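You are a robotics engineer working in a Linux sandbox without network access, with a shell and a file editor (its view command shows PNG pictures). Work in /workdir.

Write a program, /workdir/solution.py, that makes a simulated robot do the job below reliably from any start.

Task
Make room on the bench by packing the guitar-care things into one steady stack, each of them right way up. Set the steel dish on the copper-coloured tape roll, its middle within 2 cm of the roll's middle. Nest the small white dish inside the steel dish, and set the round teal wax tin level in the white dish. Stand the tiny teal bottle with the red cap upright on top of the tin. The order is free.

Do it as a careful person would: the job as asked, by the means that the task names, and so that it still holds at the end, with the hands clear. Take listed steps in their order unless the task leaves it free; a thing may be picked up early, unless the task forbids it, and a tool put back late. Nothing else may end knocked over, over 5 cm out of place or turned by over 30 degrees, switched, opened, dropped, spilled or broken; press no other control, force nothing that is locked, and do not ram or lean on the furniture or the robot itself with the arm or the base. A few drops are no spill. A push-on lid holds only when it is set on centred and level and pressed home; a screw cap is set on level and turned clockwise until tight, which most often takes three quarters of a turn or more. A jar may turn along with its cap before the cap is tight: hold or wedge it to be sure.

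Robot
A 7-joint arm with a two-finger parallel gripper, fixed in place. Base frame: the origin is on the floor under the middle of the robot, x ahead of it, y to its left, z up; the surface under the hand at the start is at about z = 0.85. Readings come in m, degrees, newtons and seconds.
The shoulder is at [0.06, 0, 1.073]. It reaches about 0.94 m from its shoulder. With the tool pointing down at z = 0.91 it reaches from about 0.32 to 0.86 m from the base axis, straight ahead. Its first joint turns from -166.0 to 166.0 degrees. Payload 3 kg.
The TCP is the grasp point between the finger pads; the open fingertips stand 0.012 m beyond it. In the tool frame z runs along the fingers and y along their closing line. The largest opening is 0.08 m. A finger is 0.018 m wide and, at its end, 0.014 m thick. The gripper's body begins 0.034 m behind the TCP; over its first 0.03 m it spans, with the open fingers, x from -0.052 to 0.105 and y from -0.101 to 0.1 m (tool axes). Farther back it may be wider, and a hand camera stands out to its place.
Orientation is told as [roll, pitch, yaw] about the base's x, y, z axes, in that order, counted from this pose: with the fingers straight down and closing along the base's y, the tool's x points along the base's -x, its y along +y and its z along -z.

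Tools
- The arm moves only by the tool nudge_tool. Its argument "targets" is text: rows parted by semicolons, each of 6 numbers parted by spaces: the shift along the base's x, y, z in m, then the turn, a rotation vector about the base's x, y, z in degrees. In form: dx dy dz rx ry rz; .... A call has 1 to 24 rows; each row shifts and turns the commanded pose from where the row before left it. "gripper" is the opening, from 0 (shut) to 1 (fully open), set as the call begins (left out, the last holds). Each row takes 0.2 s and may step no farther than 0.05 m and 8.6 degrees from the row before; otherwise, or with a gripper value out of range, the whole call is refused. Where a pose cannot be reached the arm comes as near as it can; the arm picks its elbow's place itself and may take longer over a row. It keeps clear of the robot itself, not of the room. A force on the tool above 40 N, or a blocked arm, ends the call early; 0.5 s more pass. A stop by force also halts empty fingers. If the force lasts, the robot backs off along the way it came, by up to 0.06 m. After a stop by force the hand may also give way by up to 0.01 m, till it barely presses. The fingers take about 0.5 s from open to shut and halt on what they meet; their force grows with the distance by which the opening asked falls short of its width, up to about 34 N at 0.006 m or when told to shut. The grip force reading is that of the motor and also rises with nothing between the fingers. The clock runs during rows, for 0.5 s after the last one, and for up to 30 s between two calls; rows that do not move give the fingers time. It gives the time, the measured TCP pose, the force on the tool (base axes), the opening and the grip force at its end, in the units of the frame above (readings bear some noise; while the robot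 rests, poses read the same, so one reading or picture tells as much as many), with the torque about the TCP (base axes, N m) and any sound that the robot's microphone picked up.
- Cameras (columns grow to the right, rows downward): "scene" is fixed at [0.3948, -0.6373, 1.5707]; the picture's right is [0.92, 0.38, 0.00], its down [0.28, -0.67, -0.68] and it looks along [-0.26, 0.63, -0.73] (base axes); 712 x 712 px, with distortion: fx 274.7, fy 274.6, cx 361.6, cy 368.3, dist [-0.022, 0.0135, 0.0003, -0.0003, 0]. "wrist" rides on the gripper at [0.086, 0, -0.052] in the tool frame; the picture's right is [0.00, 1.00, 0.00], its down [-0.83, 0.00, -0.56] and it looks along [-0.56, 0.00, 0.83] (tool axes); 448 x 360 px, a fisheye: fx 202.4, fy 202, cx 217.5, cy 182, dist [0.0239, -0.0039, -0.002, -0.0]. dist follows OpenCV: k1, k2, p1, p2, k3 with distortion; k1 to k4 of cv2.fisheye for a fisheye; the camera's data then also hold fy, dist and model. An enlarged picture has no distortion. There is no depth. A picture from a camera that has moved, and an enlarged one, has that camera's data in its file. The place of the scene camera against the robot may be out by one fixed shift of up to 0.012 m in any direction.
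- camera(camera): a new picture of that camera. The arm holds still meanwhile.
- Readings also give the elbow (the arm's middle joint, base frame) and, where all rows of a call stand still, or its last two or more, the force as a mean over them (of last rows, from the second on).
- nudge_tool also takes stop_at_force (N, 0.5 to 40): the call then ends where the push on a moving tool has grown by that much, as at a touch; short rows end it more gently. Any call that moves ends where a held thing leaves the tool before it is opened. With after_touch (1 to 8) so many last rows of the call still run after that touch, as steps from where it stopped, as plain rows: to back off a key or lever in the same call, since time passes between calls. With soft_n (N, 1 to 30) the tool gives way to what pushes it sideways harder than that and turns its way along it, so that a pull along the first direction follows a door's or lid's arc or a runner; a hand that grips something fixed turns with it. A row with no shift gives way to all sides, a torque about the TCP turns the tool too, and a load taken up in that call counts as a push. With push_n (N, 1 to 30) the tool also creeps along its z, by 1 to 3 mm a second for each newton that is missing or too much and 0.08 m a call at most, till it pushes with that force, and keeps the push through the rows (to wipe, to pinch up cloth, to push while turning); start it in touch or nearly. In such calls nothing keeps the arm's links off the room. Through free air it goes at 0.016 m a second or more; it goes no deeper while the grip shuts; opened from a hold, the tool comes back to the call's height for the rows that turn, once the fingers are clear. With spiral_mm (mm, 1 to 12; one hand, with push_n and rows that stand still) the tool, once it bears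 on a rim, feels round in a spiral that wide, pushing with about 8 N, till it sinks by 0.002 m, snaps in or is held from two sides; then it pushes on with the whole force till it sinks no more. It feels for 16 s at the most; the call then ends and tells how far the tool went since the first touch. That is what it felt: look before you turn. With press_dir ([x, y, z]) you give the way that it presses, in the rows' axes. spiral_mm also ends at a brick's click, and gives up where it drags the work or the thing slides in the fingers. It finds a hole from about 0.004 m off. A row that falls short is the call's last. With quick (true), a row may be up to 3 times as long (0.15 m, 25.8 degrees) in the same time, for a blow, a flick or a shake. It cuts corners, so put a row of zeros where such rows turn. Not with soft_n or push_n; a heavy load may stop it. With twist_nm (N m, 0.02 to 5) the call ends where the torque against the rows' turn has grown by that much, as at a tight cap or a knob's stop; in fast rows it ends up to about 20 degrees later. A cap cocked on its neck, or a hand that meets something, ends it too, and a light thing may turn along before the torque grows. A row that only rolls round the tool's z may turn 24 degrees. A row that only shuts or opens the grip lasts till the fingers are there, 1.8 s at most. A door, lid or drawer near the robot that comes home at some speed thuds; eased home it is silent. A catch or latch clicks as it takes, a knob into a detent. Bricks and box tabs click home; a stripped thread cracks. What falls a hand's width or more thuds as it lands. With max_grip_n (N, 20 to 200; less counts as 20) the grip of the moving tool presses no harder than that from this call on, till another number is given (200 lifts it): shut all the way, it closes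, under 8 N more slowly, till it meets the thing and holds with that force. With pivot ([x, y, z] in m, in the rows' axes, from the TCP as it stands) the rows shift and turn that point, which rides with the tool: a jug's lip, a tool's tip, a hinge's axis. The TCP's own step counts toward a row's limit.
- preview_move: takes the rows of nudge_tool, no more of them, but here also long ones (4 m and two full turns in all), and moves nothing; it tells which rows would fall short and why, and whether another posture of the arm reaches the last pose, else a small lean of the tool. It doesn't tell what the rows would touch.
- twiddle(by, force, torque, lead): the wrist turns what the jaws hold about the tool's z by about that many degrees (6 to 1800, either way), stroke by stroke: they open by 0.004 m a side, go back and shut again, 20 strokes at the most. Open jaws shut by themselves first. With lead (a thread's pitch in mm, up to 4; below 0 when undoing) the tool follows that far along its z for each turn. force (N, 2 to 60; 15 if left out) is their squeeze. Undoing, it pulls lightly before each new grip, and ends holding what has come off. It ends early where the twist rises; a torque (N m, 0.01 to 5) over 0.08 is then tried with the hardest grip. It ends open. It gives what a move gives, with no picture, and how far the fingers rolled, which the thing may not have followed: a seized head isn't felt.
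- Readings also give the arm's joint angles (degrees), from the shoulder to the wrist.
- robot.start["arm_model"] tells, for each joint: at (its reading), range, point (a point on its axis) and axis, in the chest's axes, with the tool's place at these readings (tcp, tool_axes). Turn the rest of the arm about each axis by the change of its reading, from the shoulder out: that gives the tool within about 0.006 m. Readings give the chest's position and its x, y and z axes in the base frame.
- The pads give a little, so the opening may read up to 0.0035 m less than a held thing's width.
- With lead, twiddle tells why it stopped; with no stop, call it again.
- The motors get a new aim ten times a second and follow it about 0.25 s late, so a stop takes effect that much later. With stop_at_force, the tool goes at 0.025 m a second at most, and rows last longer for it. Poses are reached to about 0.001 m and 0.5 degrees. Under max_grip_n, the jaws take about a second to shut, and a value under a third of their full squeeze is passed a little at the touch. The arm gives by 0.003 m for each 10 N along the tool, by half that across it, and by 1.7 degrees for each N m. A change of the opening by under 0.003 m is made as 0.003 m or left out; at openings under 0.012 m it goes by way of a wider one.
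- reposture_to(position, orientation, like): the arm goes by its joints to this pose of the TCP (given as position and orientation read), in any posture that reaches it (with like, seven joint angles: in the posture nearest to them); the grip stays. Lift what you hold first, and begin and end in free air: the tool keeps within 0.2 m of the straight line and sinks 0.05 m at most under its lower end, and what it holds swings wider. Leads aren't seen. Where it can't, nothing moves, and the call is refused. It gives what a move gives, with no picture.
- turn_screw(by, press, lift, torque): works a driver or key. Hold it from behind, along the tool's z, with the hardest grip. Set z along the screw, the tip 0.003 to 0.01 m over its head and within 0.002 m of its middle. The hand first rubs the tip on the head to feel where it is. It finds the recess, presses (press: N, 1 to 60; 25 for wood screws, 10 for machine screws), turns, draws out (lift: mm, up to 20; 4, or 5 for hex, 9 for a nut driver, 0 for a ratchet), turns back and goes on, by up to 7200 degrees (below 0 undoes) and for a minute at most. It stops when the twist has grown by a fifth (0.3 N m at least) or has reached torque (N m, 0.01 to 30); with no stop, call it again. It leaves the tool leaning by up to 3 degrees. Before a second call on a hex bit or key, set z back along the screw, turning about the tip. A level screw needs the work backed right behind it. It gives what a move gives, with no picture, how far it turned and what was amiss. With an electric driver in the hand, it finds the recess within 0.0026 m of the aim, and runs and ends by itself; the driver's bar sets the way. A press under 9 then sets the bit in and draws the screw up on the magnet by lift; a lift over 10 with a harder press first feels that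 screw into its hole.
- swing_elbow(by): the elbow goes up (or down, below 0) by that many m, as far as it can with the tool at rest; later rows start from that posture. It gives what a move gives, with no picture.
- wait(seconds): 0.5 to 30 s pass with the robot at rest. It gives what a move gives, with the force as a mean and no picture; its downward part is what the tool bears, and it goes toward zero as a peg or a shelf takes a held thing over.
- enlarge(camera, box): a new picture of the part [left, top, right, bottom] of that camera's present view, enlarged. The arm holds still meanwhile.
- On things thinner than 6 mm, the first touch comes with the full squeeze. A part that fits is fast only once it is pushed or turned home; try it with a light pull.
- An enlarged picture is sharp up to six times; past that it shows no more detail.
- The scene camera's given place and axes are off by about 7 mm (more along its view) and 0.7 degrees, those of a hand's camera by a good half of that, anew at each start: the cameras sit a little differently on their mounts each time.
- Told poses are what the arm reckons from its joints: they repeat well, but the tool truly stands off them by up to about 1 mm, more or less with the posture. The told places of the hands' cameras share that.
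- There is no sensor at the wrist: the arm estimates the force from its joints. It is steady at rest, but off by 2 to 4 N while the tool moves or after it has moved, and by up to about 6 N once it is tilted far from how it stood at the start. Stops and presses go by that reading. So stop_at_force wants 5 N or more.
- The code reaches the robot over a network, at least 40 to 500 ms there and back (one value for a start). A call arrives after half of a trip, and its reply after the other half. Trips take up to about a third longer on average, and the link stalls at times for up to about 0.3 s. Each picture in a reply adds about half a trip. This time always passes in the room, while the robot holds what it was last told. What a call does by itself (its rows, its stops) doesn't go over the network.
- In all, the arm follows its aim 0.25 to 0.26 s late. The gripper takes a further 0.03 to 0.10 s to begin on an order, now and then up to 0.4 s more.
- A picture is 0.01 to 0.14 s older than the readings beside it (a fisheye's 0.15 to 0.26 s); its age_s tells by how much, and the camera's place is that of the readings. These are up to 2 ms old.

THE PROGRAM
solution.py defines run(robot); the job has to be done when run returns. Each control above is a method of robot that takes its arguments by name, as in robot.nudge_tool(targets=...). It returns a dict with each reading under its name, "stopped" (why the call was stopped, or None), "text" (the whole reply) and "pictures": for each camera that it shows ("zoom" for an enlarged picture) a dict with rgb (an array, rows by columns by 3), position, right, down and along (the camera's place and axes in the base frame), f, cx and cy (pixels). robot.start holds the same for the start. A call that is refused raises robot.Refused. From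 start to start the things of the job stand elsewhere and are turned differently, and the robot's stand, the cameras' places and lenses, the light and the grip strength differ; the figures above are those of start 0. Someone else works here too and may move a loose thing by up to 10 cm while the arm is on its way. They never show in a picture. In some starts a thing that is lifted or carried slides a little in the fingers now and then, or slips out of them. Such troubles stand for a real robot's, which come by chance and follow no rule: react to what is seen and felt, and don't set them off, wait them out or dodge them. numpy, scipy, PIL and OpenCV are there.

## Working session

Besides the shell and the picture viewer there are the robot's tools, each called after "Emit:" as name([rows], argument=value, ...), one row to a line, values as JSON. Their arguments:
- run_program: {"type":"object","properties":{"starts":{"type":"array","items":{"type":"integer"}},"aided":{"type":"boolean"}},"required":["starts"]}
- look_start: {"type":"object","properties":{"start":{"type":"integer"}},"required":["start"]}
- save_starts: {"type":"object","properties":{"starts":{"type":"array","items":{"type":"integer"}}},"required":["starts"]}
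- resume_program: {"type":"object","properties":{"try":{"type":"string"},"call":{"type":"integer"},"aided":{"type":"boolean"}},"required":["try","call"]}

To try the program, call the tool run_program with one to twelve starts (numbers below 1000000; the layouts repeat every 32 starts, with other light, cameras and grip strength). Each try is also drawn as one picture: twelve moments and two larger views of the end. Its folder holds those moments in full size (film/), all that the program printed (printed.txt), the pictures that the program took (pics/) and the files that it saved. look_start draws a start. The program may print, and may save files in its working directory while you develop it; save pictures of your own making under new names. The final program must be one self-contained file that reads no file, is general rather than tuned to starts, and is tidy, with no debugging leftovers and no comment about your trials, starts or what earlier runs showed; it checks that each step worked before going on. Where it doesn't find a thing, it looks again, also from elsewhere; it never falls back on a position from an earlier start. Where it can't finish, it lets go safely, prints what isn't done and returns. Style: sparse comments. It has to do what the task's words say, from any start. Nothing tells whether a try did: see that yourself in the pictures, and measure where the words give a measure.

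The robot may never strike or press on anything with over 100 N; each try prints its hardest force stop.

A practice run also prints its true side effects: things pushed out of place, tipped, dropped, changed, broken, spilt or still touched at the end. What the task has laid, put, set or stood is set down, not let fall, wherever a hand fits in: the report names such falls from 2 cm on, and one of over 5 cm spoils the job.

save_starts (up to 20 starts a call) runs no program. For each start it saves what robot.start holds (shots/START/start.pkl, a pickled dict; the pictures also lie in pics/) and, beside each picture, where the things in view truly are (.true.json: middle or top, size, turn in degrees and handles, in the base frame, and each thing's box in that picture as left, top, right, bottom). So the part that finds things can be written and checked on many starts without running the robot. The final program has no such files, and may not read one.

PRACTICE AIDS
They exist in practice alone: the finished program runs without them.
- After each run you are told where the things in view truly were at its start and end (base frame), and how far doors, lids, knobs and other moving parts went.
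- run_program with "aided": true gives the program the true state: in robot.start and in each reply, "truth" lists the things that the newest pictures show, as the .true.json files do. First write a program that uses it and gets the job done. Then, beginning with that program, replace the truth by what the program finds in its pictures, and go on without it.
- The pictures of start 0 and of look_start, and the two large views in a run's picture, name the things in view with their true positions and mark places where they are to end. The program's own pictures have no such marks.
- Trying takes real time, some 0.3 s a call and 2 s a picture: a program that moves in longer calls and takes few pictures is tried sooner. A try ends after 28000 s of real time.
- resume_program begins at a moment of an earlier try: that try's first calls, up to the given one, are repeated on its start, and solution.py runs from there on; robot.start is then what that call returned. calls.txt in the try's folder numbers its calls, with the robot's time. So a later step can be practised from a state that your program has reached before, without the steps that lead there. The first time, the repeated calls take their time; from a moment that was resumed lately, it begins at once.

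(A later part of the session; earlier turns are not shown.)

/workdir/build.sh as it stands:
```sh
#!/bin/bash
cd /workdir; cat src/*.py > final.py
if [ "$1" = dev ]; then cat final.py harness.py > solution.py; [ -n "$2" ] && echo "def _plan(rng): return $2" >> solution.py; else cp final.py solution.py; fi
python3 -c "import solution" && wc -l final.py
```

Emit:
run_program(starts=[88,89,90,91,92,93,94,95,96,97,98,99], aided=true)

```text
start 88: the program ran to its end; ended at 266 s after 176 calls; force stops 0; side effects: none; picture: runs/019_start88/film.png
truly, at the start (base frame, m): steel parts dish middle [0.597, 0.403, 0.865], turned 1.0 degrees; roll of copper tape middle [0.766, 0.303, 0.862], turned -130.0 degrees; small oil dish middle [0.312, 0.462, 0.864], turned -168.0 degrees; wax tin middle [0.357, 0.347, 0.865], turned 4.0 degrees; small oil bottle middle [0.258, 0.769, 0.878], turned 0.0 degrees
truly, at the end (base frame, m): steel parts dish middle [0.766, 0.303, 0.88], turned -40.0 degrees; roll of copper tape middle [0.766, 0.303, 0.862], turned -130.0 degrees; small oil dish middle [0.767, 0.303, 0.893], turned -142.0 degrees; wax tin middle [0.767, 0.303, 0.9], turned -30.0 degrees; small oil bottle middle [0.768, 0.304, 0.938], turned -156.0 degrees
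truly, parts that move: felt polishing wheel turns from 0 (shut) to 360 (open) degrees: -0 at the start, -0 to -0 on the way, -0 at the end; bass knob turns from 0 (shut) to 300 (open) degrees: 0 at the start, 0 to 0 on the way, 0 at the end; pickup selector lever turns from -30 (shut) to 30 (open) degrees: 0 at the start, 0 to 0 on the way, 0 at the end; treble knob turns from 0 (shut) to 300 (open) degrees: 0 at the start, 0 to 0 on the way, 0 at the end; low e tuning key turns from 0 (shut) to 360 (open) degrees: 0 at the start, 0 to 0 on the way, 0 at the end; a string tuning key turns from 0 (shut) to 360 (open) degrees: 0 at the start, 0 to 0 on the way, 0 at the end; rotary tool switch slides from 0 (shut) to 8 (open) mm: 0 at the start, 0 to 0 on the way, 0 at the end; fan rotor turns from 0 (shut) to 360 (open) degrees: -0 at the start, -0 to -0 on the way, -0 at the end
row 4: the held thing left the tool; the command; The stack is complete.
cpu 44 [([0.766, 0.303, 0.862], 0), ([0.766, 0.303, 0.88], 0), ([0.767, 0.303, 0.893], 0), ([0.767, 0.303, 0.9], 0), ([0.768, 0.304, 0.938], 0)]

start 89: the program ran to its end; ended at 231 s after 153 calls; force stops 0; side effects: none; picture: runs/019_start89/film.png
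truly, at the start (base frame, m): steel parts dish middle [0.323, 0.193, 0.865], turned 24.0 degrees; roll of copper tape middle [0.486, 0.128, 0.862], turned -97.0 degrees; small oil dish middle [0.084, 0.336, 0.864], turned -129.0 degrees; wax tin middle [0.247, 0.361, 0.865], turned 78.0 degrees; small oil bottle middle [0.479, 0.609, 0.878], turned -45.0 degrees; white plug adapter middle [0.707, -0.141, 0.875], turned -45.0 degrees; electric guitar middle [0.538, 0.454, 0.885], turned -45.0 degrees
truly, at the end (base frame, m): steel parts dish middle [0.486, 0.128, 0.88], turned 4.0 degrees; roll of copper tape middle [0.486, 0.128, 0.862], turned -97.0 degrees; small oil dish middle [0.487, 0.129, 0.893], turned 161.0 degrees; wax tin middle [0.487, 0.129, 0.9], turned 38.0 degrees; small oil bottle middle [0.487, 0.129, 0.938], turned -155.0 degrees; electric guitar middle [0.538, 0.454, 0.885], turned -45.0 degrees; grey ruled work mat middle [0.59, 0.378, 0.854], turned -45.0 degrees; truss rod wrench middle [0.454, 0.446, 0.858], turned -45.0 degrees
truly, parts that move: pickup selector lever turns from -30 (shut) to 30 (open) degrees: 0 at the start, 0 to 0 on the way, 0 at the end; bass knob turns from 0 (shut) to 300 (open) degrees: 0 at the start, 0 to 0 on the way, 0 at the end; treble knob turns from 0 (shut) to 300 (open) degrees: 0 at the start, 0 to 0 on the way, 0 at the end; low e tuning key turns from 0 (shut) to 360 (open) degrees: 0 at the start, 0 to 0 on the way, 0 at the end; a string tuning key turns from 0 (shut) to 360 (open) degrees: 0 at the start, 0 to 0 on the way, 0 at the end; rotary tool switch slides from 0 (shut) to 8 (open) mm: 0 at the start, 0 to 0 on the way, 0 at the end; fan rotor turns from 0 (shut) to 360 (open)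 degrees: -0 at the start, -0 to -0 on the way, -0 at the end; fan head turns from -20 (shut) to 20 (open) degrees: 0 at the start, 0 to 0 on the way, 0 at the end
The stack is complete.
cpu 31 [([0.486, 0.128, 0.862], 0), ([0.486, 0.128, 0.88], 0), ([0.487, 0.129, 0.893], 0), ([0.487, 0.129, 0.9], 0), ([0.487, 0.129, 0.938], 0)]

start 90: the program ran to its end; ended at 289 s after 196 calls; force stops 0; side effects: none; picture: runs/019_start90/film.png
truly, at the start (base frame, m): steel parts dish middle [0.304, 0.201, 0.865], turned 76.0 degrees; roll of copper tape middle [0.515, 0.005, 0.862], turned -129.0 degrees; small oil dish middle [0.123, 0.298, 0.864], turned -109.0 degrees; wax tin middle [0.193, 0.398, 0.865], turned 173.0 degrees; small oil bottle middle [0.443, 0.644, 0.878], turned -45.0 degrees; electric guitar middle [0.503, 0.489, 0.885], turned -45.0 degrees; loaded pickguard middle [0.787, 0.324, 1.034], turned -39.0 degrees; grey ruled work mat middle [0.555, 0.414, 0.854], turned -45.0 degrees; treble knob middle [0.762, 0.389, 0.941], turned to 0.0 degrees (shut 0.0, open 300.0); truss rod wrench middle [0.419, 0.481, 0.858], turned -45.0 degrees; bass knob middle [0.734, 0.413, 0.929], turned to 0.0 degrees (shut 0.0, open 300.0)
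truly, at the end (base frame, m): steel parts dish middle [0.516, 0.004, 0.88], turned 64.0 degrees; roll of copper tape middle [0.515, 0.005, 0.862], turned -129.0 degrees; small oil dish middle [0.514, 0.004, 0.893], turned -116.0 degrees; wax tin middle [0.514, 0.004, 0.9], turned 103.0 degrees; small oil bottle middle [0.515, 0.004, 0.938], turned -154.0 degrees; white plug adapter middle [0.672, -0.106, 0.875], turned -45.0 degrees
truly, parts that move: treble knob turns from 0 (shut) to 300 (open) degrees: 0 at the start, 0 to 0 on the way, 0 at the end; bass knob turns from 0 (shut) to 300 (open) degrees: 0 at the start, 0 to 0 on the way, 0 at the end; low e tuning key turns from 0 (shut) to 360 (open) degrees: 0 at the start, 0 to 0 on the way, 0 at the end; rotary tool switch slides from 0 (shut) to 8 (open) mm: 0 at the start, 0 to 0 on the way, 0 at the end; fan rotor turns from 0 (shut) to 360 (open) degrees: -0 at the start, -0 to -0 on the way, -0 at the end; fan head turns from -20 (shut) to 20 (open) degrees: 0 at the start, 0 to 0 on the way, 0 at the end; a string tuning key turns from 0 (shut) to 360 (open) degrees: 0 at the start, 0 to 0 on the way, 0 at the end; d string tuning key turns from 0 (shut) to 360 (open) degrees: 0 at the start, 0 to 0 on the way, 0 at the end
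row 1: the held thing left the tool; the command; row 4: the held thing left the tool; the command; The stack is complete.
cpu 55 [([0.515, 0.005, 0.862], 0), ([0.516, 0.004, 0.88], 0), ([0.514, 0.004, 0.893], 0), ([0.514, 0.004, 0.9], 0), ([0.515, 0.004, 0.938], 0)]

start 91: the program ran to its end; ended at 237 s after 157 calls; force stops 0; side effects: none; picture: runs/019_start91/film.png
truly, at the start (base frame, m): steel parts dish middle [0.325, 0.19, 0.865], turned 179.0 degrees; roll of copper tape middle [0.527, 0.05, 0.862], turned -76.0 degrees; small oil dish middle [0.216, 0.462, 0.864], turned -22.0 degrees; wax tin middle [0.219, 0.269, 0.865], turned 146.0 degrees; small oil bottle middle [0.443, 0.715, 0.878], turned -45.0 degrees; electric guitar middle [0.503, 0.56, 0.885], turned -45.0 degrees; grey ruled work mat middle [0.555, 0.484, 0.854], turned -45.0 degrees; loaded pickguard middle [0.787, 0.395, 1.034], turned -39.0 degrees; truss rod wrench middle [0.419, 0.552, 0.858], turned -45.0 degrees; bass knob middle [0.734, 0.484, 0.929], turned to 0.0 degrees (shut 0.0, open 300.0); white plug adapter middle [0.672, -0.035, 0.875], turned -45.0 degrees
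truly, at the end (base frame, m): steel parts dish middle [0.59, 0.052, 0.88], turned 131.0 degrees; roll of copper tape middle [0.59, 0.053, 0.862], turned -74.0 degrees; small oil dish middle [0.59, 0.052, 0.893], turned -82.0 degrees; wax tin middle [0.59, 0.052, 0.9], turned 96.0 degrees; small oil bottle middle [0.59, 0.052, 0.938], turned -165.0 degrees; white plug adapter middle [0.672, -0.035, 0.875], turned -45.0 degrees; cross screwdriver middle [0.822, 0.008, 0.865], turned -43.0 degrees; neck plate middle [0.88, 0.06, 0.854], turned -33.0 degrees
truly, parts that move: bass knob turns from 0 (shut) to 300 (open) degrees: 0 at the start, 0 to 0 on the way, 0 at the end; low e tuning key turns from 0 (shut) to 360 (open) degrees: 0 at the start, 0 to 0 on the way, 0 at the end; a string tuning key turns from 0 (shut) to 360 (open) degrees: 0 at the start, 0 to 0 on the way, 0 at the end; rotary tool switch slides from 0 (shut) to 8 (open) mm: 0 at the start, 0 to 0 on the way, 0 at the end; fan rotor turns from 0 (shut) to 360 (open) degrees: -0 at the start, -0 to -0 on the way, -0 at the end; fan head turns from -20 (shut) to 20 (open) degrees: 0 at the start, 0 to 0 on the way, 0 at the end; d string tuning key turns from 0 (shut) to 360 (open) degrees: 0 at the start, 0 to 0 on the way, 0 at the end
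the tape roll is no longer where it was; The stack is complete.
cpu 41 [([0.59, 0.053, 0.862], 0), ([0.59, 0.052, 0.88], 0), ([0.59, 0.052, 0.893], 0), ([0.59, 0.052, 0.9], 0), ([0.59, 0.052, 0.938], 0)]

start 92: the program ran to its end; ended at 254 s after 169 calls; force stops 0; side effects: none; picture: runs/019_start92/film.png
truly, at the start (base frame, m): steel parts dish middle [0.438, 0.288, 0.865], turned 50.0 degrees; roll of copper tape middle [0.493, 0.112, 0.862], turned -143.0 degrees; small oil dish middle [0.24, 0.44, 0.864], turned 145.0 degrees; wax tin middle [0.208, 0.529, 0.865], turned -74.0 degrees; small oil bottle middle [0.479, 0.68, 0.878], turned -45.0 degrees; electric guitar middle [0.538, 0.525, 0.885], turned -45.0 degrees; grey ruled work mat middle [0.59, 0.449, 0.854], turned -45.0 degrees; truss rod wrench middle [0.454, 0.516, 0.858], turned -45.0 degrees; pickup selector lever middle [0.794, 0.423, 0.988], turned to 0.0 degrees (shut -30.0, open 30.0); loaded pickguard middle [0.822, 0.36, 1.034], turned -39.0 degrees; earth lead middle [0.805, 0.376, 0.916]; bass knob middle [0.77, 0.449, 0.929], turned to 0.0 degrees (shut 0.0, open 300.0); shim packet middle [0.609, 0.515, 0.858], turned -25.0 degrees; white plug adapter middle [0.707, -0.071, 0.875], turned -45.0 degrees
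truly, at the end (base frame, m): steel parts dish middle [0.493, 0.113, 0.88], turned 81.0 degrees; roll of copper tape middle [0.493, 0.112, 0.862], turned -143.0 degrees; small oil dish middle [0.492, 0.113, 0.893], turned 84.0 degrees; wax tin middle [0.492, 0.113, 0.9], turned -136.0 degrees; small oil bottle middle [0.493, 0.113, 0.938], turned -154.0 degrees; white plug adapter middle [0.707, -0.071, 0.875], turned -45.0 degrees; electric guitar middle [0.538, 0.525, 0.885], turned -45.0 degrees
truly, parts that move: pickup selector lever turns from -30 (shut) to 30 (open) degrees: 0 at the start, 0 to 0 on the way, 0 at the end; bass knob turns from 0 (shut) to 300 (open) degrees: 0 at the start, 0 to 0 on the way, 0 at the end; rotary tool switch slides from 0 (shut) to 8 (open) mm: 0 at the start, 0 to 0 on the way, 0 at the end; low e tuning key turns from 0 (shut) to 360 (open) degrees: 0 at the start, 0 to 0 on the way, 0 at the end; a string tuning key turns from 0 (shut) to 360 (open) degrees: 0 at the start, 0 to 0 on the way, 0 at the end; d string tuning key turns from 0 (shut) to 360 (open) degrees: 0 at the start, 0 to 0 on the way, 0 at the end; fan rotor turns from 0 (shut) to 360 (open) degrees: -0 at the start, -0 to -0 on the way, -0 at the end; fan head turns from -20 (shut) to 20 (open) degrees: 0 at the start, 0 to 0 on the way, 0 at the end
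the wax tin is no longer where it was; The stack is complete.
cpu 40 [([0.493, 0.112, 0.862], 0), ([0.493, 0.113, 0.88], 0), ([0.492, 0.113, 0.893], 0), ([0.492, 0.113, 0.9], 0), ([0.493, 0.113, 0.938], 0)]

start 93: the program ran to its end; ended at 267 s after 154 calls; force stops 0; side effects: none; picture: runs/019_start93/film.png
truly, at the start (base frame, m): steel parts dish middle [0.394, -0.174, 0.865], turned -112.0 degrees; roll of copper tape middle [0.275, -0.368, 0.862], turned -166.0 degrees; small oil dish middle [0.318, 0.168, 0.864], turned -8.0 degrees; wax tin middle [0.407, 0.181, 0.865], turned 102.0 degrees; small oil bottle middle [0.719, 0.142, 0.878], turned -90.0 degrees; stained rag middle [0.578, 0.196, 0.88], its own corners [[0.561, 0.287, 0.854], [0.527, 0.116, 0.855], [0.6, 0.107, 0.857], [0.628, 0.256, 0.853]], 71% lying open; low e tuning key middle [0.592, 0.362, 0.884], turned to 0.0 degrees (shut 0.0, open 360.0); neck rest middle [0.65, 0.152, 0.877], turned -90.0 degrees; a string tuning key middle [0.596, 0.398, 0.884], turned to 0.0 degrees (shut 0.0, open 360.0); fan rotor middle [0.763, 0.316, 0.985], turned to -0.0 degrees (shut 0.0, open 360.0); fan head middle [0.764, 0.317, 0.985], turned to 0.0 degrees (shut -20.0, open 20.0); d string tuning key middle [0.599, 0.434, 0.884], turned to 0.0 degrees (shut 0.0, open 360.0); truss rod wrench middle [0.586, 0.044, 0.858], turned -90.0 degrees; black bench mat middle [0.683, 0.234, 0.851], turned -90.0 degrees; yellow duster middle [0.342, 0.468, 0.851], its own corners [[0.208, 0.605, 0.851], [0.204, 0.345, 0.851], [0.467, 0.337, 0.851], [0.471, 0.598, 0.851]], 100% lying open; teal polishing cloth middle [0.756, 0.252, 0.871], its own corners [[0.706, 0.312, 0.854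], [0.694, 0.2, 0.856], [0.811, 0.196, 0.854], [0.813, 0.303, 0.858]], 74% lying open
truly, at the end (base frame, m): steel parts dish middle [0.274, -0.368, 0.88], turned -122.0 degrees; roll of copper tape middle [0.275, -0.368, 0.862], turned -166.0 degrees; small oil dish middle [0.274, -0.369, 0.893], turned -38.0 degrees; wax tin middle [0.274, -0.369, 0.9], turned 12.0 degrees; small oil bottle middle [0.274, -0.369, 0.938], turned 126.0 degrees; white plug adapter middle [0.35, -0.55, 0.875], turned -90.0 degrees; low e string end middle [0.589, -0.376, 0.905]; a string end middle [0.591, -0.377, 0.905]; d string end middle [0.592, -0.378, 0.906]; g string end middle [0.597, -0.385, 0.907]; b string end middle [0.599, -0.387, 0.907]
truly, parts that move: low e tuning key turns from 0 (shut) to 360 (open) degrees: 0 at the start, 0 to 0 on the way, 0 at the end; a string tuning key turns from 0 (shut) to 360 (open) degrees: 0 at the start, 0 to 0 on the way, 0 at the end; fan rotor turns from 0 (shut) to 360 (open) degrees: -0 at the start, -0 to -0 on the way, -0 at the end; fan head turns from -20 (shut) to 20 (open) degrees: 0 at the start, 0 to 0 on the way, 0 at the end; d string tuning key turns from 0 (shut) to 360 (open) degrees: 0 at the start, 0 to 0 on the way, 0 at the end; felt polishing wheel turns from 0 (shut) to 360 (open) degrees: -0 at the start, -0 to -0 on the way, -0 at the end; amplifier power switch turns from -20 (shut) to 20 (open) degrees: -20 at the start, -20 to -20 on the way, -20 at the end; rotary tool switch slides from 0 (shut) to 8 (open) mm: 0 at the start, 0 to 0 on the way, 0 at the end
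The stack is complete.
cpu 45 [([0.275, -0.368, 0.862], 0), ([0.274, -0.368, 0.88], 0), ([0.274, -0.369, 0.893], 0), ([0.274, -0.369, 0.9], 0), ([0.274, -0.369, 0.938], 0)]

start 94: the program ran to its end; ended at 274 s after 150 calls; force stops 0; side effects: none; picture: runs/019_start94/film.png
truly, at the start (base frame, m): steel parts dish middle [0.458, 0.113, 0.865], turned 45.0 degrees; roll of copper tape middle [0.545, -0.081, 0.862], turned -178.0 degrees; small oil dish middle [0.385, 0.249, 0.864], turned -128.0 degrees; wax tin middle [0.309, 0.285, 0.865], turned 56.0 degrees; small oil bottle middle [0.443, 0.644, 0.878], turned -45.0 degrees; truss rod wrench middle [0.419, 0.481, 0.858], turned -45.0 degrees; electric guitar middle [0.503, 0.489, 0.885], turned -45.0 degrees; grey ruled work mat middle [0.555, 0.414, 0.854], turned -45.0 degrees
truly, at the end (base frame, m): steel parts dish middle [0.545, -0.082, 0.88], turned 24.0 degrees; roll of copper tape middle [0.545, -0.081, 0.862], turned -178.0 degrees; small oil dish middle [0.545, -0.083, 0.893], turned -147.0 degrees; wax tin middle [0.545, -0.083, 0.9], turned -5.0 degrees; small oil bottle middle [0.545, -0.082, 0.938], turned 177.0 degrees; white plug adapter middle [0.672, -0.106, 0.875], turned -45.0 degrees; cross screwdriver middle [0.822, -0.062, 0.865], turned -43.0 degrees
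truly, parts that move: pickup selector lever turns from -30 (shut) to 30 (open) degrees: 0 at the start, 0 to 0 on the way, 0 at the end; bass knob turns from 0 (shut) to 300 (open) degrees: 0 at the start, 0 to 0 on the way, 0 at the end; treble knob turns from 0 (shut) to 300 (open) degrees: 0 at the start, 0 to 0 on the way, 0 at the end; rotary tool switch slides from 0 (shut) to 8 (open) mm: 0 at the start, 0 to 0 on the way, 0 at the end; fan rotor turns from 0 (shut) to 360 (open) degrees: -0 at the start, -0 to -0 on the way, -0 at the end; fan head turns from -20 (shut) to 20 (open) degrees: 0 at the start, 0 to 0 on the way, 0 at the end; low e tuning key turns from 0 (shut) to 360 (open) degrees: 0 at the start, 0 to 0 on the way, 0 at the end; a string tuning key turns from 0 (shut) to 360 (open) degrees: 0 at the start, 0 to 0 on the way, 0 at the end
The stack is complete.
cpu 32 [([0.545, -0.081, 0.862], 0), ([0.545, -0.082, 0.88], 0), ([0.545, -0.083, 0.893], 0), ([0.545, -0.083, 0.9], 1), ([0.545, -0.082, 0.938], 1)]

start 95: the program ran to its end; ended at 244 s after 152 calls; force stops 0; side effects: none; picture: runs/019_start95/film.png
truly, at the start (base frame, m): steel parts dish middle [0.335, 0.276, 0.865], turned -63.0 degrees; roll of copper tape middle [0.479, 0.088, 0.862], turned -70.0 degrees; small oil dish middle [0.28, 0.412, 0.864], turned 161.0 degrees; wax tin middle [0.051, 0.513, 0.865], turned -8.0 degrees; small oil bottle middle [0.443, 0.715, 0.878], turned -45.0 degrees; truss rod wrench middle [0.419, 0.552, 0.858], turned -45.0 degrees; grey ruled work mat middle [0.555, 0.484, 0.854], turned -45.0 degrees; electric guitar middle [0.503, 0.56, 0.885], turned -45.0 degrees; shim packet middle [0.573, 0.551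, 0.858], turned -25.0 degrees; stained rag middle [0.305, 0.653, 0.88], its own corners [[0.229, 0.706, 0.854], [0.326, 0.561, 0.855], [0.384, 0.606, 0.857], [0.299, 0.732, 0.853]], 71% lying open; neck rest middle [0.387, 0.673, 0.877], turned -45.0 degrees; white wire offcut middle [0.54, 0.62, 0.865]
truly, at the end (base frame, m): steel parts dish middle [0.479, 0.088, 0.88], turned -91.0 degrees; roll of copper tape middle [0.479, 0.088, 0.862], turned -70.0 degrees; small oil dish middle [0.48, 0.087, 0.893], turned 111.0 degrees; wax tin middle [0.48, 0.087, 0.9], turned -88.0 degrees; small oil bottle middle [0.48, 0.087, 0.938], turned -166.0 degrees; white plug adapter middle [0.672, -0.035, 0.875], turned -45.0 degrees
truly, parts that move: rotary tool switch slides from 0 (shut) to 8 (open) mm: 0 at the start, 0 to 0 on the way, 0 at the end; low e tuning key turns from 0 (shut) to 360 (open) degrees: 0 at the start, 0 to 0 on the way, 0 at the end; a string tuning key turns from 0 (shut) to 360 (open) degrees: 0 at the start, 0 to 0 on the way, 0 at the end; d string tuning key turns from 0 (shut) to 360 (open) degrees: 0 at the start, 0 to 0 on the way, 0 at the end; high e tuning key turns from 0 (shut) to 360 (open) degrees: -0 at the start, -0 to -0 on the way, -0 at the end; b string tuning key turns from 0 (shut) to 360 (open) degrees: -0 at the start, -0 to -0 on the way, -0 at the end; fan rotor turns from 0 (shut) to 360 (open) degrees: -0 at the start, -0 to -0 on the way, -0 at the end; fan head turns from -20 (shut) to 20 (open) degrees: 0 at the start, 0 to 0 on the way, 0 at the end
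The stack is complete.
cpu 33 [([0.479, 0.088, 0.862], 0), ([0.479, 0.088, 0.88], 0), ([0.48, 0.087, 0.893], 0), ([0.48, 0.087, 0.9], 0), ([0.48, 0.087, 0.938], 0)]

start 96: the program ran to its end; ended at 251 s after 162 calls; force stops 0; side effects: none; picture: runs/019_start96/film.png
truly, at the start (base frame, m): steel parts dish middle [0.325, 0.33, 0.865], turned -64.0 degrees; roll of copper tape middle [0.503, 0.219, 0.862], turned -23.0 degrees; small oil dish middle [0.158, 0.372, 0.864], turned -134.0 degrees; wax tin middle [0.255, 0.482, 0.865], turned 23.0 degrees; small oil bottle middle [0.514, 0.644, 0.878], turned -45.0 degrees; stained rag middle [0.376, 0.582, 0.88], its own corners [[0.299, 0.635, 0.854], [0.397, 0.49, 0.855], [0.455, 0.535, 0.857], [0.369, 0.661, 0.853]], 71% lying open; truss rod wrench middle [0.49, 0.481, 0.858], turned -45.0 degrees; neck rest middle [0.458, 0.602, 0.877], turned -45.0 degrees; low e tuning key middle [0.269, 0.71, 0.884], turned to 0.0 degrees (shut 0.0, open 360.0); black bench mat middle [0.423, 0.683, 0.851], turned -45.0 degrees; cordless rotary tool middle [0.557, 0.639, 0.881], turned 151.0 degrees; rotary tool switch middle [0.566, 0.656, 0.903], slid to 0.0 (shut 0.0, open 0.008); long blue microfibre cloth middle [0.59, 0.599, 0.869]; white wire offcut middle [0.611, 0.549, 0.865]; a string tuning key middle [0.246, 0.738, 0.884], turned to 0.0 degrees (shut 0.0, open 360.0); grey ruled work mat middle [0.626, 0.414, 0.854], turned -45.0 degrees
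truly, at the end (base frame, m): steel parts dish middle [0.447, 0.282, 0.88], turned -65.0 degrees; roll of copper tape middle [0.447, 0.282, 0.862], turned -21.0 degrees; small oil dish middle [0.447, 0.282, 0.893], turned -174.0 degrees; wax tin middle [0.447, 0.282, 0.9], turned -7.0 degrees; small oil bottle middle [0.447, 0.282, 0.938], turned -135.0 degrees; truss rod wrench middle [0.49, 0.481, 0.858], turned -45.0 degrees; grey ruled work mat middle [0.626, 0.414, 0.854], turned -45.0 degrees; electric guitar middle [0.573, 0.489, 0.885], turned -45.0 degrees; stained rag middle [0.376, 0.582, 0.88], its own corners [[0.299, 0.635, 0.854], [0.397, 0.49, 0.855], [0.455, 0.535, 0.857], [0.369, 0.661, 0.853]], 71% lying open; shim packet middle [0.644, 0.48, 0.858], turned -25.0 degrees; neck rest middle [0.458, 0.602, 0.877], turned -45.0 degrees
truly, parts that move: low e tuning key turns from 0 (shut) to 360 (open) degrees: 0 at the start, 0 to 0 on the way, 0 at the end; rotary tool switch slides from 0 (shut) to 8 (open) mm: 0 at the start, 0 to 0 on the way, 0 at the end; a string tuning key turns from 0 (shut) to 360 (open) degrees: 0 at the start, 0 to 0 on the way, 0 at the end; bass knob turns from 0 (shut) to 300 (open) degrees: 0 at the start, 0 to 0 on the way, 0 at the end; felt polishing wheel turns from 0 (shut) to 360 (open) degrees: -0 at the start, -0 to -0 on the way, -0 at the end; d string tuning key turns from 0 (shut) to 360 (open) degrees: 0 at the start, 0 to 0 on the way, 0 at the end; fan rotor turns from 0 (shut) to 360 (open) degrees: -0 at the start, -0 to -0 on the way, -0 at the end; fan head turns from -20 (shut) to 20 (open) degrees: 0 at the start, 0 to 0 on the way, 0 at the end
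the tape roll is no longer where it was; The stack is complete.
cpu 38 [([0.447, 0.282, 0.862], 0), ([0.447, 0.282, 0.88], 0), ([0.447, 0.282, 0.893], 0), ([0.447, 0.282, 0.9], 0), ([0.447, 0.282, 0.938], 0)]

start 97: the program ran to its end; ended at 252 s after 168 calls; force stops 0; side effects: none; picture: runs/019_start97/film.png
truly, at the start (base frame, m): steel parts dish middle [0.383, -0.105, 0.865], turned -176.0 degrees; roll of copper tape middle [0.415, -0.445, 0.862], turned -179.0 degrees; small oil dish middle [0.52, 0.032, 0.864], turned -62.0 degrees; wax tin middle [0.543, -0.152, 0.865], turned -79.0 degrees; small oil bottle middle [0.819, 0.142, 0.878], turned -90.0 degrees; stained rag middle [0.678, 0.196, 0.88], its own corners [[0.661, 0.287, 0.854], [0.627, 0.116, 0.855], [0.7, 0.107, 0.857], [0.728, 0.256, 0.853]], 71% lying open; maple offcut middle [0.688, 0.204, 0.88], turned -100.0 degrees; yellow duster middle [0.442, 0.468, 0.851], its own corners [[0.308, 0.605, 0.851], [0.304, 0.345, 0.851], [0.567, 0.337, 0.851], [0.571, 0.598, 0.851]], 100% lying open
truly, at the end (base frame, m): steel parts dish middle [0.415, -0.445, 0.88], turned 151.0 degrees; roll of copper tape middle [0.415, -0.445, 0.862], turned -179.0 degrees; small oil dish middle [0.415, -0.444, 0.893], turned -112.0 degrees; wax tin middle [0.415, -0.444, 0.9], turned -99.0 degrees; small oil bottle middle [0.415, -0.444, 0.938], turned 136.0 degrees; white plug adapter middle [0.45, -0.55, 0.875], turned -90.0 degrees; cross screwdriver middle [0.587, -0.625, 0.865], turned -88.0 degrees
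truly, parts that move: low e tuning key turns from 0 (shut) to 360 (open) degrees: 0 at the start, 0 to 0 on the way, 0 at the end; felt polishing wheel turns from 0 (shut) to 360 (open) degrees: -0 at the start, -0 to -0 on the way, -0 at the end; fan rotor turns from 0 (shut) to 360 (open) degrees: -0 at the start, -0 to -0 on the way, -0 at the end; fan head turns from -20 (shut) to 20 (open) degrees: 0 at the start, 0 to 0 on the way, 0 at the end; rotary tool switch slides from 0 (shut) to 8 (open) mm: 0 at the start, 0 to 0 on the way, 0 at the end; a string tuning key turns from 0 (shut) to 360 (open) degrees: 0 at the start, 0 to 0 on the way, 0 at the end; d string tuning key turns from 0 (shut) to 360 (open) degrees: 0 at the start, 0 to 0 on the way, 0 at the end
the wax tin is no longer where it was; The stack is complete.
cpu 41 [([0.415, -0.445, 0.862], 0), ([0.415, -0.445, 0.88], 0), ([0.415, -0.444, 0.893], 0), ([0.415, -0.444, 0.9], 0), ([0.415, -0.444, 0.938], 0)]

start 98: the program ran to its end; ended at 222 s after 150 calls; force stops 0; side effects: none; picture: runs/019_start98/film.png
truly, at the start (base frame, m): steel parts dish middle [0.617, 0.104, 0.865], turned 138.0 degrees; roll of copper tape middle [0.792, -0.049, 0.862], turned 157.0 degrees; small oil dish middle [0.476, 0.217, 0.864], turned 64.0 degrees; wax tin middle [0.438, 0.104, 0.865], turned 140.0 degrees; small oil bottle middle [0.655, 0.573, 0.878], turned -45.0 degrees
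truly, at the end (base frame, m): steel parts dish middle [0.791, -0.05, 0.88], turned 136.0 degrees; roll of copper tape middle [0.792, -0.049, 0.862], turned 157.0 degrees; small oil dish middle [0.791, -0.05, 0.893], turned 33.0 degrees; wax tin middle [0.791, -0.05, 0.9], turned 130.0 degrees; small oil bottle middle [0.791, -0.051, 0.938], turned -176.0 degrees; white plug adapter middle [0.884, -0.177, 0.875], turned -45.0 degrees
truly, parts that move: low e tuning key turns from 0 (shut) to 360 (open) degrees: 0 at the start, 0 to 0 on the way, 0 at the end; a string tuning key turns from 0 (shut) to 360 (open) degrees: 0 at the start, 0 to 0 on the way, 0 at the end; fan rotor turns from 0 (shut) to 360 (open) degrees: -0 at the start, -0 to -0 on the way, -0 at the end; fan head turns from -20 (shut) to 20 (open) degrees: 0 at the start, 0 to 0 on the way, 0 at the end; d string tuning key turns from 0 (shut) to 360 (open) degrees: 0 at the start, 0 to 0 on the way, 0 at the end; rotary tool switch slides from 0 (shut) to 8 (open) mm: 0 at the start, 0 to 0 on the way, 0 at the end
The stack is complete.
cpu 33 [([0.792, -0.049, 0.862], 0), ([0.791, -0.05, 0.88], 0), ([0.791, -0.05, 0.893], 0), ([0.791, -0.05, 0.9], 0), ([0.791, -0.051, 0.938], 0)]

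start 99: the program ran to its end; ended at 251 s after 150 calls; force stops 0; side effects: none; picture: runs/019_start99/film.png
truly, at the start (base frame, m): steel parts dish middle [0.344, 0.149, 0.865], turned 142.0 degrees; roll of copper tape middle [0.527, -0.008, 0.862], turned -37.0 degrees; small oil dish middle [0.286, 0.39, 0.864], turned -5.0 degrees; wax tin middle [0.19, 0.502, 0.865], turned -16.0 degrees; small oil bottle middle [0.479, 0.609, 0.878], turned -45.0 degrees; truss rod wrench middle [0.454, 0.446, 0.858], turned -45.0 degrees; stained rag middle [0.34, 0.547, 0.88], its own corners [[0.264, 0.6, 0.854], [0.361, 0.455, 0.855], [0.419, 0.5, 0.857], [0.334, 0.625, 0.853]], 71% lying open; neck rest middle [0.423, 0.567, 0.877], turned -45.0 degrees; grey ruled work mat middle [0.59, 0.378, 0.854], turned -45.0 degrees; white wire offcut middle [0.575, 0.514, 0.865]; black key case middle [0.585, 0.508, 0.859], turned -37.0 degrees; long blue microfibre cloth middle [0.554, 0.563, 0.869]; cordless rotary tool middle [0.522, 0.604, 0.881], turned 151.0 degrees; rotary tool switch middle [0.531, 0.621, 0.903], slid to 0.0 (shut 0.0, open 0.008); electric guitar middle [0.538, 0.454, 0.885], turned -45.0 degrees; black bench mat middle [0.388, 0.648, 0.851], turned -45.0 degrees
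truly, at the end (base frame, m): steel parts dish middle [0.526, -0.008, 0.88], turned 123.0 degrees; roll of copper tape middle [0.527, -0.008, 0.862], turned -37.0 degrees; small oil dish middle [0.526, -0.009, 0.893], turned -65.0 degrees; wax tin middle [0.526, -0.009, 0.9], turned -96.0 degrees; small oil bottle middle [0.527, -0.009, 0.938], turned -174.0 degrees; white plug adapter middle [0.707, -0.141, 0.875], turned -45.0 degrees; low e string end middle [0.753, 0.151, 0.905]
truly, parts that move: rotary tool switch slides from 0 (shut) to 8 (open) mm: 0 at the start, 0 to 0 on the way, 0 at the end; pickup selector lever turns from -30 (shut) to 30 (open) degrees: 0 at the start, 0 to 0 on the way, 0 at the end; bass knob turns from 0 (shut) to 300 (open) degrees: 0 at the start, 0 to 0 on the way, 0 at the end; low e tuning key turns from 0 (shut) to 360 (open) degrees: 0 at the start, 0 to 0 on the way, 0 at the end; a string tuning key turns from 0 (shut) to 360 (open) degrees: 0 at the start, 0 to 0 on the way, 0 at the end; fan rotor turns from 0 (shut) to 360 (open) degrees: -0 at the start, -0 to -0 on the way, -0 at the end; fan head turns from -20 (shut) to 20 (open) degrees: 0 at the start, 0 to 0 on the way, 0 at the end; d string tuning key turns from 0 (shut) to 360 (open) degrees: 0 at the start, 0 to 0 on the way, 0 at the end
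The stack is complete.
cpu 32 [([0.527, -0.008, 0.862], 0), ([0.526, -0.008, 0.88], 0), ([0.526, -0.009, 0.893], 0), ([0.526, -0.009, 0.9], 0), ([0.527, -0.009, 0.938], 0)]
```

```bash
cd /workdir && ./build.sh dev "[('oil bottle','away',rng.uniform(0.005,0.2))]"
```

```text
1256 final.py
```

Emit:
run_program(starts=[64,65,66,67,68,69], aided=true)

```text
start 64: the program ran to its end; ended at 365 s after 181 calls; force stops 0; side effects: none; picture: runs/020_start64/film.png
truly, at the start (base frame, m): steel parts dish middle [0.325, 0.33, 0.865], turned -64.0 degrees; roll of copper tape middle [0.503, 0.219, 0.862], turned -23.0 degrees; small oil dish middle [0.158, 0.372, 0.864], turned -134.0 degrees; wax tin middle [0.255, 0.482, 0.865], turned 23.0 degrees; small oil bottle middle [0.514, 0.644, 0.878], turned -45.0 degrees; truss rod wrench middle [0.49, 0.481, 0.858], turned -45.0 degrees; grey ruled work mat middle [0.626, 0.414, 0.854], turned -45.0 degrees
truly, at the end (base frame, m): steel parts dish middle [0.504, 0.218, 0.88], turned -144.0 degrees; roll of copper tape middle [0.503, 0.219, 0.862], turned -23.0 degrees; small oil dish middle [0.504, 0.218, 0.893], turned 176.0 degrees; wax tin middle [0.504, 0.218, 0.9], turned -17.0 degrees; small oil bottle middle [0.504, 0.218, 0.938], turned -147.0 degrees; electric guitar middle [0.573, 0.489, 0.885], turned -45.0 degrees; truss rod wrench middle [0.49, 0.481, 0.858], turned -45.0 degrees; grey ruled work mat middle [0.626, 0.414, 0.854], turned -45.0 degrees; shim packet middle [0.644, 0.48, 0.858], turned -25.0 degrees
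truly, parts that move: bass knob turns from 0 (shut) to 300 (open) degrees: 0 at the start, 0 to 0 on the way, 0 at the end; felt polishing wheel turns from 0 (shut) to 360 (open) degrees: -0 at the start, -0 to -0 on the way, -0 at the end; low e tuning key turns from 0 (shut) to 360 (open) degrees: 0 at the start, 0 to 0 on the way, 0 at the end; a string tuning key turns from 0 (shut) to 360 (open) degrees: 0 at the start, 0 to 0 on the way, 0 at the end; fan rotor turns from 0 (shut) to 360 (open) degrees: -0 at the start, -0 to -0 on the way, -0 at the end; fan head turns from -20 (shut) to 20 (open) degrees: 0 at the start, 0 to 0 on the way, 0 at the end; high e tuning key turns from 0 (shut) to 360 (open) degrees: -0 at the start, -0 to -0 on the way, -0 at the end; b string tuning key turns from 0 (shut) to 360 (open) degrees: -0 at the start, -0 to -0 on the way, -0 at the end
FORCED oil b away 0.086; found oil b t0 z0.934 (0 0.934); The stack is complete.
cpu 62 [([0.503, 0.219, 0.862], 0), ([0.504, 0.218, 0.88], 0), ([0.504, 0.218, 0.893], 0), ([0.504, 0.218, 0.9], 0), ([0.504, 0.218, 0.938], 0)]

start 65: the program ran to its end; ended at 302 s after 175 calls; force stops 0; side effects: none; picture: runs/020_start65/film.png
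truly, at the start (base frame, m): steel parts dish middle [0.383, -0.105, 0.865], turned -176.0 degrees; roll of copper tape middle [0.415, -0.445, 0.862], turned -179.0 degrees; small oil dish middle [0.52, 0.032, 0.864], turned -62.0 degrees; wax tin middle [0.543, -0.152, 0.865], turned -79.0 degrees; small oil bottle middle [0.819, 0.142, 0.878], turned -90.0 degrees
truly, at the end (base frame, m): steel parts dish middle [0.416, -0.445, 0.88], turned 152.0 degrees; roll of copper tape middle [0.415, -0.445, 0.862], turned -179.0 degrees; small oil dish middle [0.415, -0.444, 0.893], turned -111.0 degrees; wax tin middle [0.415, -0.444, 0.9], turned -109.0 degrees; small oil bottle middle [0.416, -0.445, 0.938], turned 135.0 degrees; white plug adapter middle [0.45, -0.55, 0.875], turned -90.0 degrees; cross screwdriver middle [0.587, -0.625, 0.865], turned -88.0 degrees
truly, parts that move: low e tuning key turns from 0 (shut) to 360 (open) degrees: 0 at the start, 0 to 0 on the way, 0 at the end; fan rotor turns from 0 (shut) to 360 (open) degrees: -0 at the start, -0 to -0 on the way, -0 at the end; fan head turns from -20 (shut) to 20 (open) degrees: 0 at the start, 0 to 0 on the way, 0 at the end; rotary tool switch slides from 0 (shut) to 8 (open) mm: 0 at the start, 0 to 0 on the way, 0 at the end; a string tuning key turns from 0 (shut) to 360 (open) degrees: 0 at the start, 0 to 0 on the way, 0 at the end; d string tuning key turns from 0 (shut) to 360 (open) degrees: 0 at the start, 0 to 0 on the way, 0 at the end
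FORCED oil b away 0.148; The stack is complete.
cpu 65 [([0.415, -0.445, 0.862], 0), ([0.416, -0.445, 0.88], 0), ([0.415, -0.444, 0.893], 0), ([0.415, -0.444, 0.9], 0), ([0.416, -0.445, 0.938], 0)]

start 66: the program ran to its end; ended at 608 s after 333 calls; force stops 0; side effects: none; picture: runs/020_start66/film.png
truly, at the start (base frame, m): steel parts dish middle [0.617, 0.104, 0.865], turned 138.0 degrees; roll of copper tape middle [0.792, -0.049, 0.862], turned 157.0 degrees; small oil dish middle [0.476, 0.217, 0.864], turned 64.0 degrees; wax tin middle [0.438, 0.104, 0.865], turned 140.0 degrees; stained rag middle [0.517, 0.512, 0.88], its own corners [[0.441, 0.565, 0.854], [0.538, 0.419, 0.855], [0.596, 0.465, 0.857], [0.51, 0.59, 0.853]], 71% lying open; truss rod wrench middle [0.631, 0.41, 0.858], turned -45.0 degrees; neck rest middle [0.599, 0.532, 0.877], turned -45.0 degrees; low e tuning key middle [0.41, 0.639, 0.884], turned to 0.0 degrees (shut 0.0, open 360.0); yellow duster middle [0.157, 0.537, 0.851], its own corners [[-0.034, 0.539, 0.851], [0.148, 0.353, 0.851], [0.339, 0.534, 0.851], [0.157, 0.72, 0.851]], 100% lying open; a string tuning key middle [0.387, 0.667, 0.884], turned to 0.0 degrees (shut 0.0, open 360.0); black bench mat middle [0.564, 0.613, 0.851], turned -45.0 degrees; d string tuning key middle [0.364, 0.695, 0.884], turned to 0.0 degrees (shut 0.0, open 360.0)
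truly, at the end (base frame, m): steel parts dish middle [0.792, -0.05, 0.88], turned 141.0 degrees; roll of copper tape middle [0.792, -0.049, 0.862], turned 157.0 degrees; small oil dish middle [0.792, -0.05, 0.893], turned 34.0 degrees; wax tin middle [0.792, -0.05, 0.9], turned 133.0 degrees; small oil bottle middle [0.793, -0.051, 0.938], turned 155.0 degrees; white plug adapter middle [0.884, -0.176, 0.875], turned -45.0 degrees
truly, parts that move: low e tuning key turns from 0 (shut) to 360 (open) degrees: 0 at the start, 0 to 0 on the way, 0 at the end; a string tuning key turns from 0 (shut) to 360 (open) degrees: 0 at the start, 0 to 0 on the way, 0 at the end; d string tuning key turns from 0 (shut) to 360 (open) degrees: 0 at the start, 0 to 0 on the way, 0 at the end; felt polishing wheel turns from 0 (shut) to 360 (open) degrees: -0 at the start, -0 to -0 on the way, -0 at the end; fan rotor turns from 0 (shut) to 360 (open) degrees: -0 at the start, -0 to -0 on the way, -0 at the end; fan head turns from -20 (shut) to 20 (open) degrees: 0 at the start, 0 to 0 on the way, 0 at the end; rotary tool switch slides from 0 (shut) to 8 (open) mm: 0 at the start, 0 to 0 on the way, 0 at the end; bass knob turns from 0 (shut) to 300 (open) degrees: 0 at the start, 0 to 0 on the way, 0 at the end
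row 7: the held thing left the tool; the command; the wax tin is no longer where it was; FORCED oil b away 0.138; row 15: the held thing left the tool; the comman; found oil b t87 z0.861 (90 0.862); the oil bottle has to be taken another way; found oil b t88 z0.861 (90 0.861); row 12: the held thing left the tool; the comman; found oil b t89 z0.861 (90 0.862); row 7: the held thing left the tool; the command; found oil b t90 z0.862 (90 0.862); The stack is complete.
cpu 160 [([0.792, -0.049, 0.862], 0), ([0.792, -0.05, 0.88], 0), ([0.792, -0.05, 0.893], 0), ([0.792, -0.05, 0.9], 0), ([0.793, -0.051, 0.938], 0)]

start 67: the program ran to its end; ended at 794 s after 428 calls; force stops 0; side effects: oil dropper tipped; oil dropper was dropped, not set down; picture: runs/020_start67/film.png
truly, at the start (base frame, m): steel parts dish middle [0.344, 0.149, 0.865], turned 142.0 degrees; roll of copper tape middle [0.527, -0.008, 0.862], turned -37.0 degrees; small oil dish middle [0.286, 0.39, 0.864], turned -5.0 degrees; wax tin middle [0.189, 0.502, 0.865], turned -16.0 degrees; small oil bottle middle [0.478, 0.609, 0.878], turned -45.0 degrees; yellow duster middle [-0.019, 0.573, 0.851], its own corners [[-0.21, 0.575, 0.851], [-0.029, 0.388, 0.851], [0.162, 0.569, 0.851], [-0.019, 0.755, 0.851]], 100% lying open; a string tuning key middle [0.21, 0.703, 0.884], turned to 0.0 degrees (shut 0.0, open 360.0); low e tuning key middle [0.233, 0.675, 0.884], turned to 0.0 degrees (shut 0.0, open 360.0); d string tuning key middle [0.187, 0.731, 0.884], turned to 0.0 degrees (shut 0.0, open 360.0); guitar lead plug, guitar end middle [0.089, 0.79, 0.859], turned -45.0 degrees; stained rag middle [0.34, 0.547, 0.88], its own corners [[0.264, 0.6, 0.854],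 [0.361, 0.455, 0.855], [0.419, 0.5, 0.857], [0.334, 0.626, 0.853]], 71% lying open; g string tuning key middle [0.259, 0.803, 0.884], turned to -0.0 degrees (shut 0.0, open 360.0)
truly, at the end (base frame, m): steel parts dish middle [0.527, -0.008, 0.88], turned 123.0 degrees; roll of copper tape middle [0.527, -0.008, 0.862], turned -37.0 degrees; small oil dish middle [0.527, -0.008, 0.893], turned -65.0 degrees; wax tin middle [0.527, -0.008, 0.9], turned -96.0 degrees; small oil bottle middle [0.467, 0.559, 0.879], turned -40.0 degrees
truly, parts that move: a string tuning key turns from 0 (shut) to 360 (open) degrees: 0 at the start, 0 to 0 on the way, 0 at the end; low e tuning key turns from 0 (shut) to 360 (open) degrees: 0 at the start, 0 to 0 on the way, 0 at the end; d string tuning key turns from 0 (shut) to 360 (open) degrees: 0 at the start, 0 to 0 on the way, 0 at the end; g string tuning key turns from 0 (shut) to 360 (open) degrees: -0 at the start, -0 to -0 on the way, -0 at the end; fan rotor turns from 0 (shut) to 360 (open) degrees: -0 at the start, -0 to -0 on the way, -0 at the end; fan head turns from -20 (shut) to 20 (open) degrees: 0 at the start, 0 to 0 on the way, 0 at the end; rotary tool switch slides from 0 (shut) to 8 (open) mm: 0 at the start, 0 to 0 on the way, 0 at the end; felt polishing wheel turns from 0 (shut) to 360 (open) degrees: -0 at the start, -0 to -0 on the way, -0 at the end
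FORCED oil b away 0.041; the oil bottle is nowhere to be seen; the oil bottle is nowhere to be seen; Not stacked: oil bottle.
cpu 324 [([0.527, -0.008, 0.862], 0), ([0.527, -0.008, 0.88], 0), ([0.527, -0.008, 0.893], 0), ([0.527, -0.008, 0.9], 0), ([0.467, 0.559, 0.879], 145)]

start 68: the program ran to its end; ended at 294 s after 183 calls; force stops 0; side effects: none; picture: runs/020_start68/film.png
truly, at the start (base frame, m): steel parts dish middle [0.361, 0.272, 0.865], turned 135.0 degrees; roll of copper tape middle [0.411, 0.138, 0.862], turned -45.0 degrees; small oil dish middle [0.274, 0.421, 0.864], turned 170.0 degrees; wax tin middle [0.151, 0.438, 0.865], turned 88.0 degrees; small oil bottle middle [0.514, 0.644, 0.878], turned -45.0 degrees; truss rod wrench middle [0.49, 0.481, 0.858], turned -45.0 degrees; grey ruled work mat middle [0.626, 0.414, 0.854], turned -45.0 degrees; stained rag middle [0.376, 0.582, 0.88], its own corners [[0.299, 0.635, 0.854], [0.397, 0.49, 0.855], [0.455, 0.535, 0.857], [0.369, 0.661, 0.853]], 71% lying open; neck rest middle [0.458, 0.602, 0.877], turned -45.0 degrees; electric guitar middle [0.573, 0.489, 0.885], turned -45.0 degrees; shim packet middle [0.644, 0.48, 0.858], turned -25.0 degrees; white wire offcut middle [0.611, 0.549, 0.865]; black key case middle [0.62, 0.544, 0.859], turned -37.0 degrees
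truly, at the end (base frame, m): steel parts dish middle [0.43, 0.09, 0.88], turned 54.0 degrees; roll of copper tape middle [0.43, 0.09, 0.862], turned -39.0 degrees; small oil dish middle [0.43, 0.09, 0.893], turned 121.0 degrees; wax tin middle [0.43, 0.09, 0.9], turned 18.0 degrees; small oil bottle middle [0.43, 0.09, 0.938], turned -166.0 degrees
truly, parts that move: low e tuning key turns from 0 (shut) to 360 (open) degrees: 0 at the start, 0 to 0 on the way, -0 at the end; bass knob turns from 0 (shut) to 300 (open) degrees: 0 at the start, 0 to 0 on the way, 0 at the end; rotary tool switch slides from 0 (shut) to 8 (open) mm: 0 at the start, 0 to 0 on the way, 0 at the end; fan rotor turns from 0 (shut) to 360 (open) degrees: -0 at the start, -0 to -0 on the way, -0 at the end; fan head turns from -20 (shut) to 20 (open) degrees: 0 at the start, 0 to 0 on the way, 0 at the end; felt polishing wheel turns from 0 (shut) to 360 (open) degrees: -0 at the start, -0 to -0 on the way, -0 at the end; a string tuning key turns from 0 (shut) to 360 (open) degrees: -0 at the start, -0 to -0 on the way, -0 at the end; d string tuning key turns from 0 (shut) to 360 (open) degrees: -0 at the start, -0 to -0 on the way, -0 at the end
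the tape roll is no longer where it was; FORCED oil b away 0.047; found oil b t0 z0.935 (0 0.934); The stack is complete.
cpu 59 [([0.43, 0.09, 0.862], 0), ([0.43, 0.09, 0.88], 0), ([0.43, 0.09, 0.893], 0), ([0.43, 0.09, 0.9], 0), ([0.43, 0.09, 0.938], 0)]

start 69: the program ran to its end; ended at 481 s after 270 calls; force stops 0; side effects: none; picture: runs/020_start69/film.png
truly, at the start (base frame, m): steel parts dish middle [0.339, 0.481, 0.865], turned 49.0 degrees; roll of copper tape middle [0.578, 0.433, 0.862], turned -100.0 degrees; small oil dish middle [0.382, 0.338, 0.864], turned -158.0 degrees; wax tin middle [0.272, 0.344, 0.865], turned 104.0 degrees; small oil bottle middle [0.208, 0.819, 0.878], turned 0.0 degrees; truss rod wrench middle [0.306, 0.686, 0.858], turned 0.0 degrees
truly, at the end (base frame, m): steel parts dish middle [0.579, 0.433, 0.88], turned 28.0 degrees; roll of copper tape middle [0.578, 0.433, 0.862], turned -100.0 degrees; small oil dish middle [0.579, 0.432, 0.893], turned -168.0 degrees; wax tin middle [0.579, 0.432, 0.9], turned 83.0 degrees; small oil bottle middle [0.579, 0.432, 0.938], turned 162.0 degrees
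truly, parts that move: felt polishing wheel turns from 0 (shut) to 360 (open) degrees: -0 at the start, -0 to -0 on the way, -0 at the end; low e tuning key turns from 0 (shut) to 360 (open) degrees: 0 at the start, 0 to 0 on the way, 0 at the end; a string tuning key turns from 0 (shut) to 360 (open) degrees: 0 at the start, 0 to 0 on the way, 0 at the end; fan rotor turns from 0 (shut) to 360 (open) degrees: -0 at the start, -0 to -0 on the way, -0 at the end; fan head turns from -20 (shut) to 20 (open) degrees: 0 at the start, 0 to 0 on the way, 0 at the end; d string tuning key turns from 0 (shut) to 360 (open) degrees: 0 at the start, 0 to 0 on the way, 0 at the end; rotary tool switch slides from 0 (shut) to 8 (open) mm: 0 at the start, 0 to 0 on the way, 0 at the end
FORCED oil b away 0.110; found oil b t89 z0.866 (90 0.866); the oil bottle is no longer where it was; found oil b t88 z0.865 (90 0.866); the oil bottle is no longer where it was; found oil b t88 z0.866 (90 0.866); the oil bottle is no longer where it was; found oil b t88 z0.865 (90 0.866); the oil bottle has to be taken another way; found oil b t87 z0.861 (90 0.862); The stack is complete.
cpu 140 [([0.578, 0.433, 0.862], 0), ([0.579, 0.433, 0.88], 0), ([0.579, 0.432, 0.893], 0), ([0.579, 0.432, 0.9], 1), ([0.579, 0.432, 0.938], 1)]
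```

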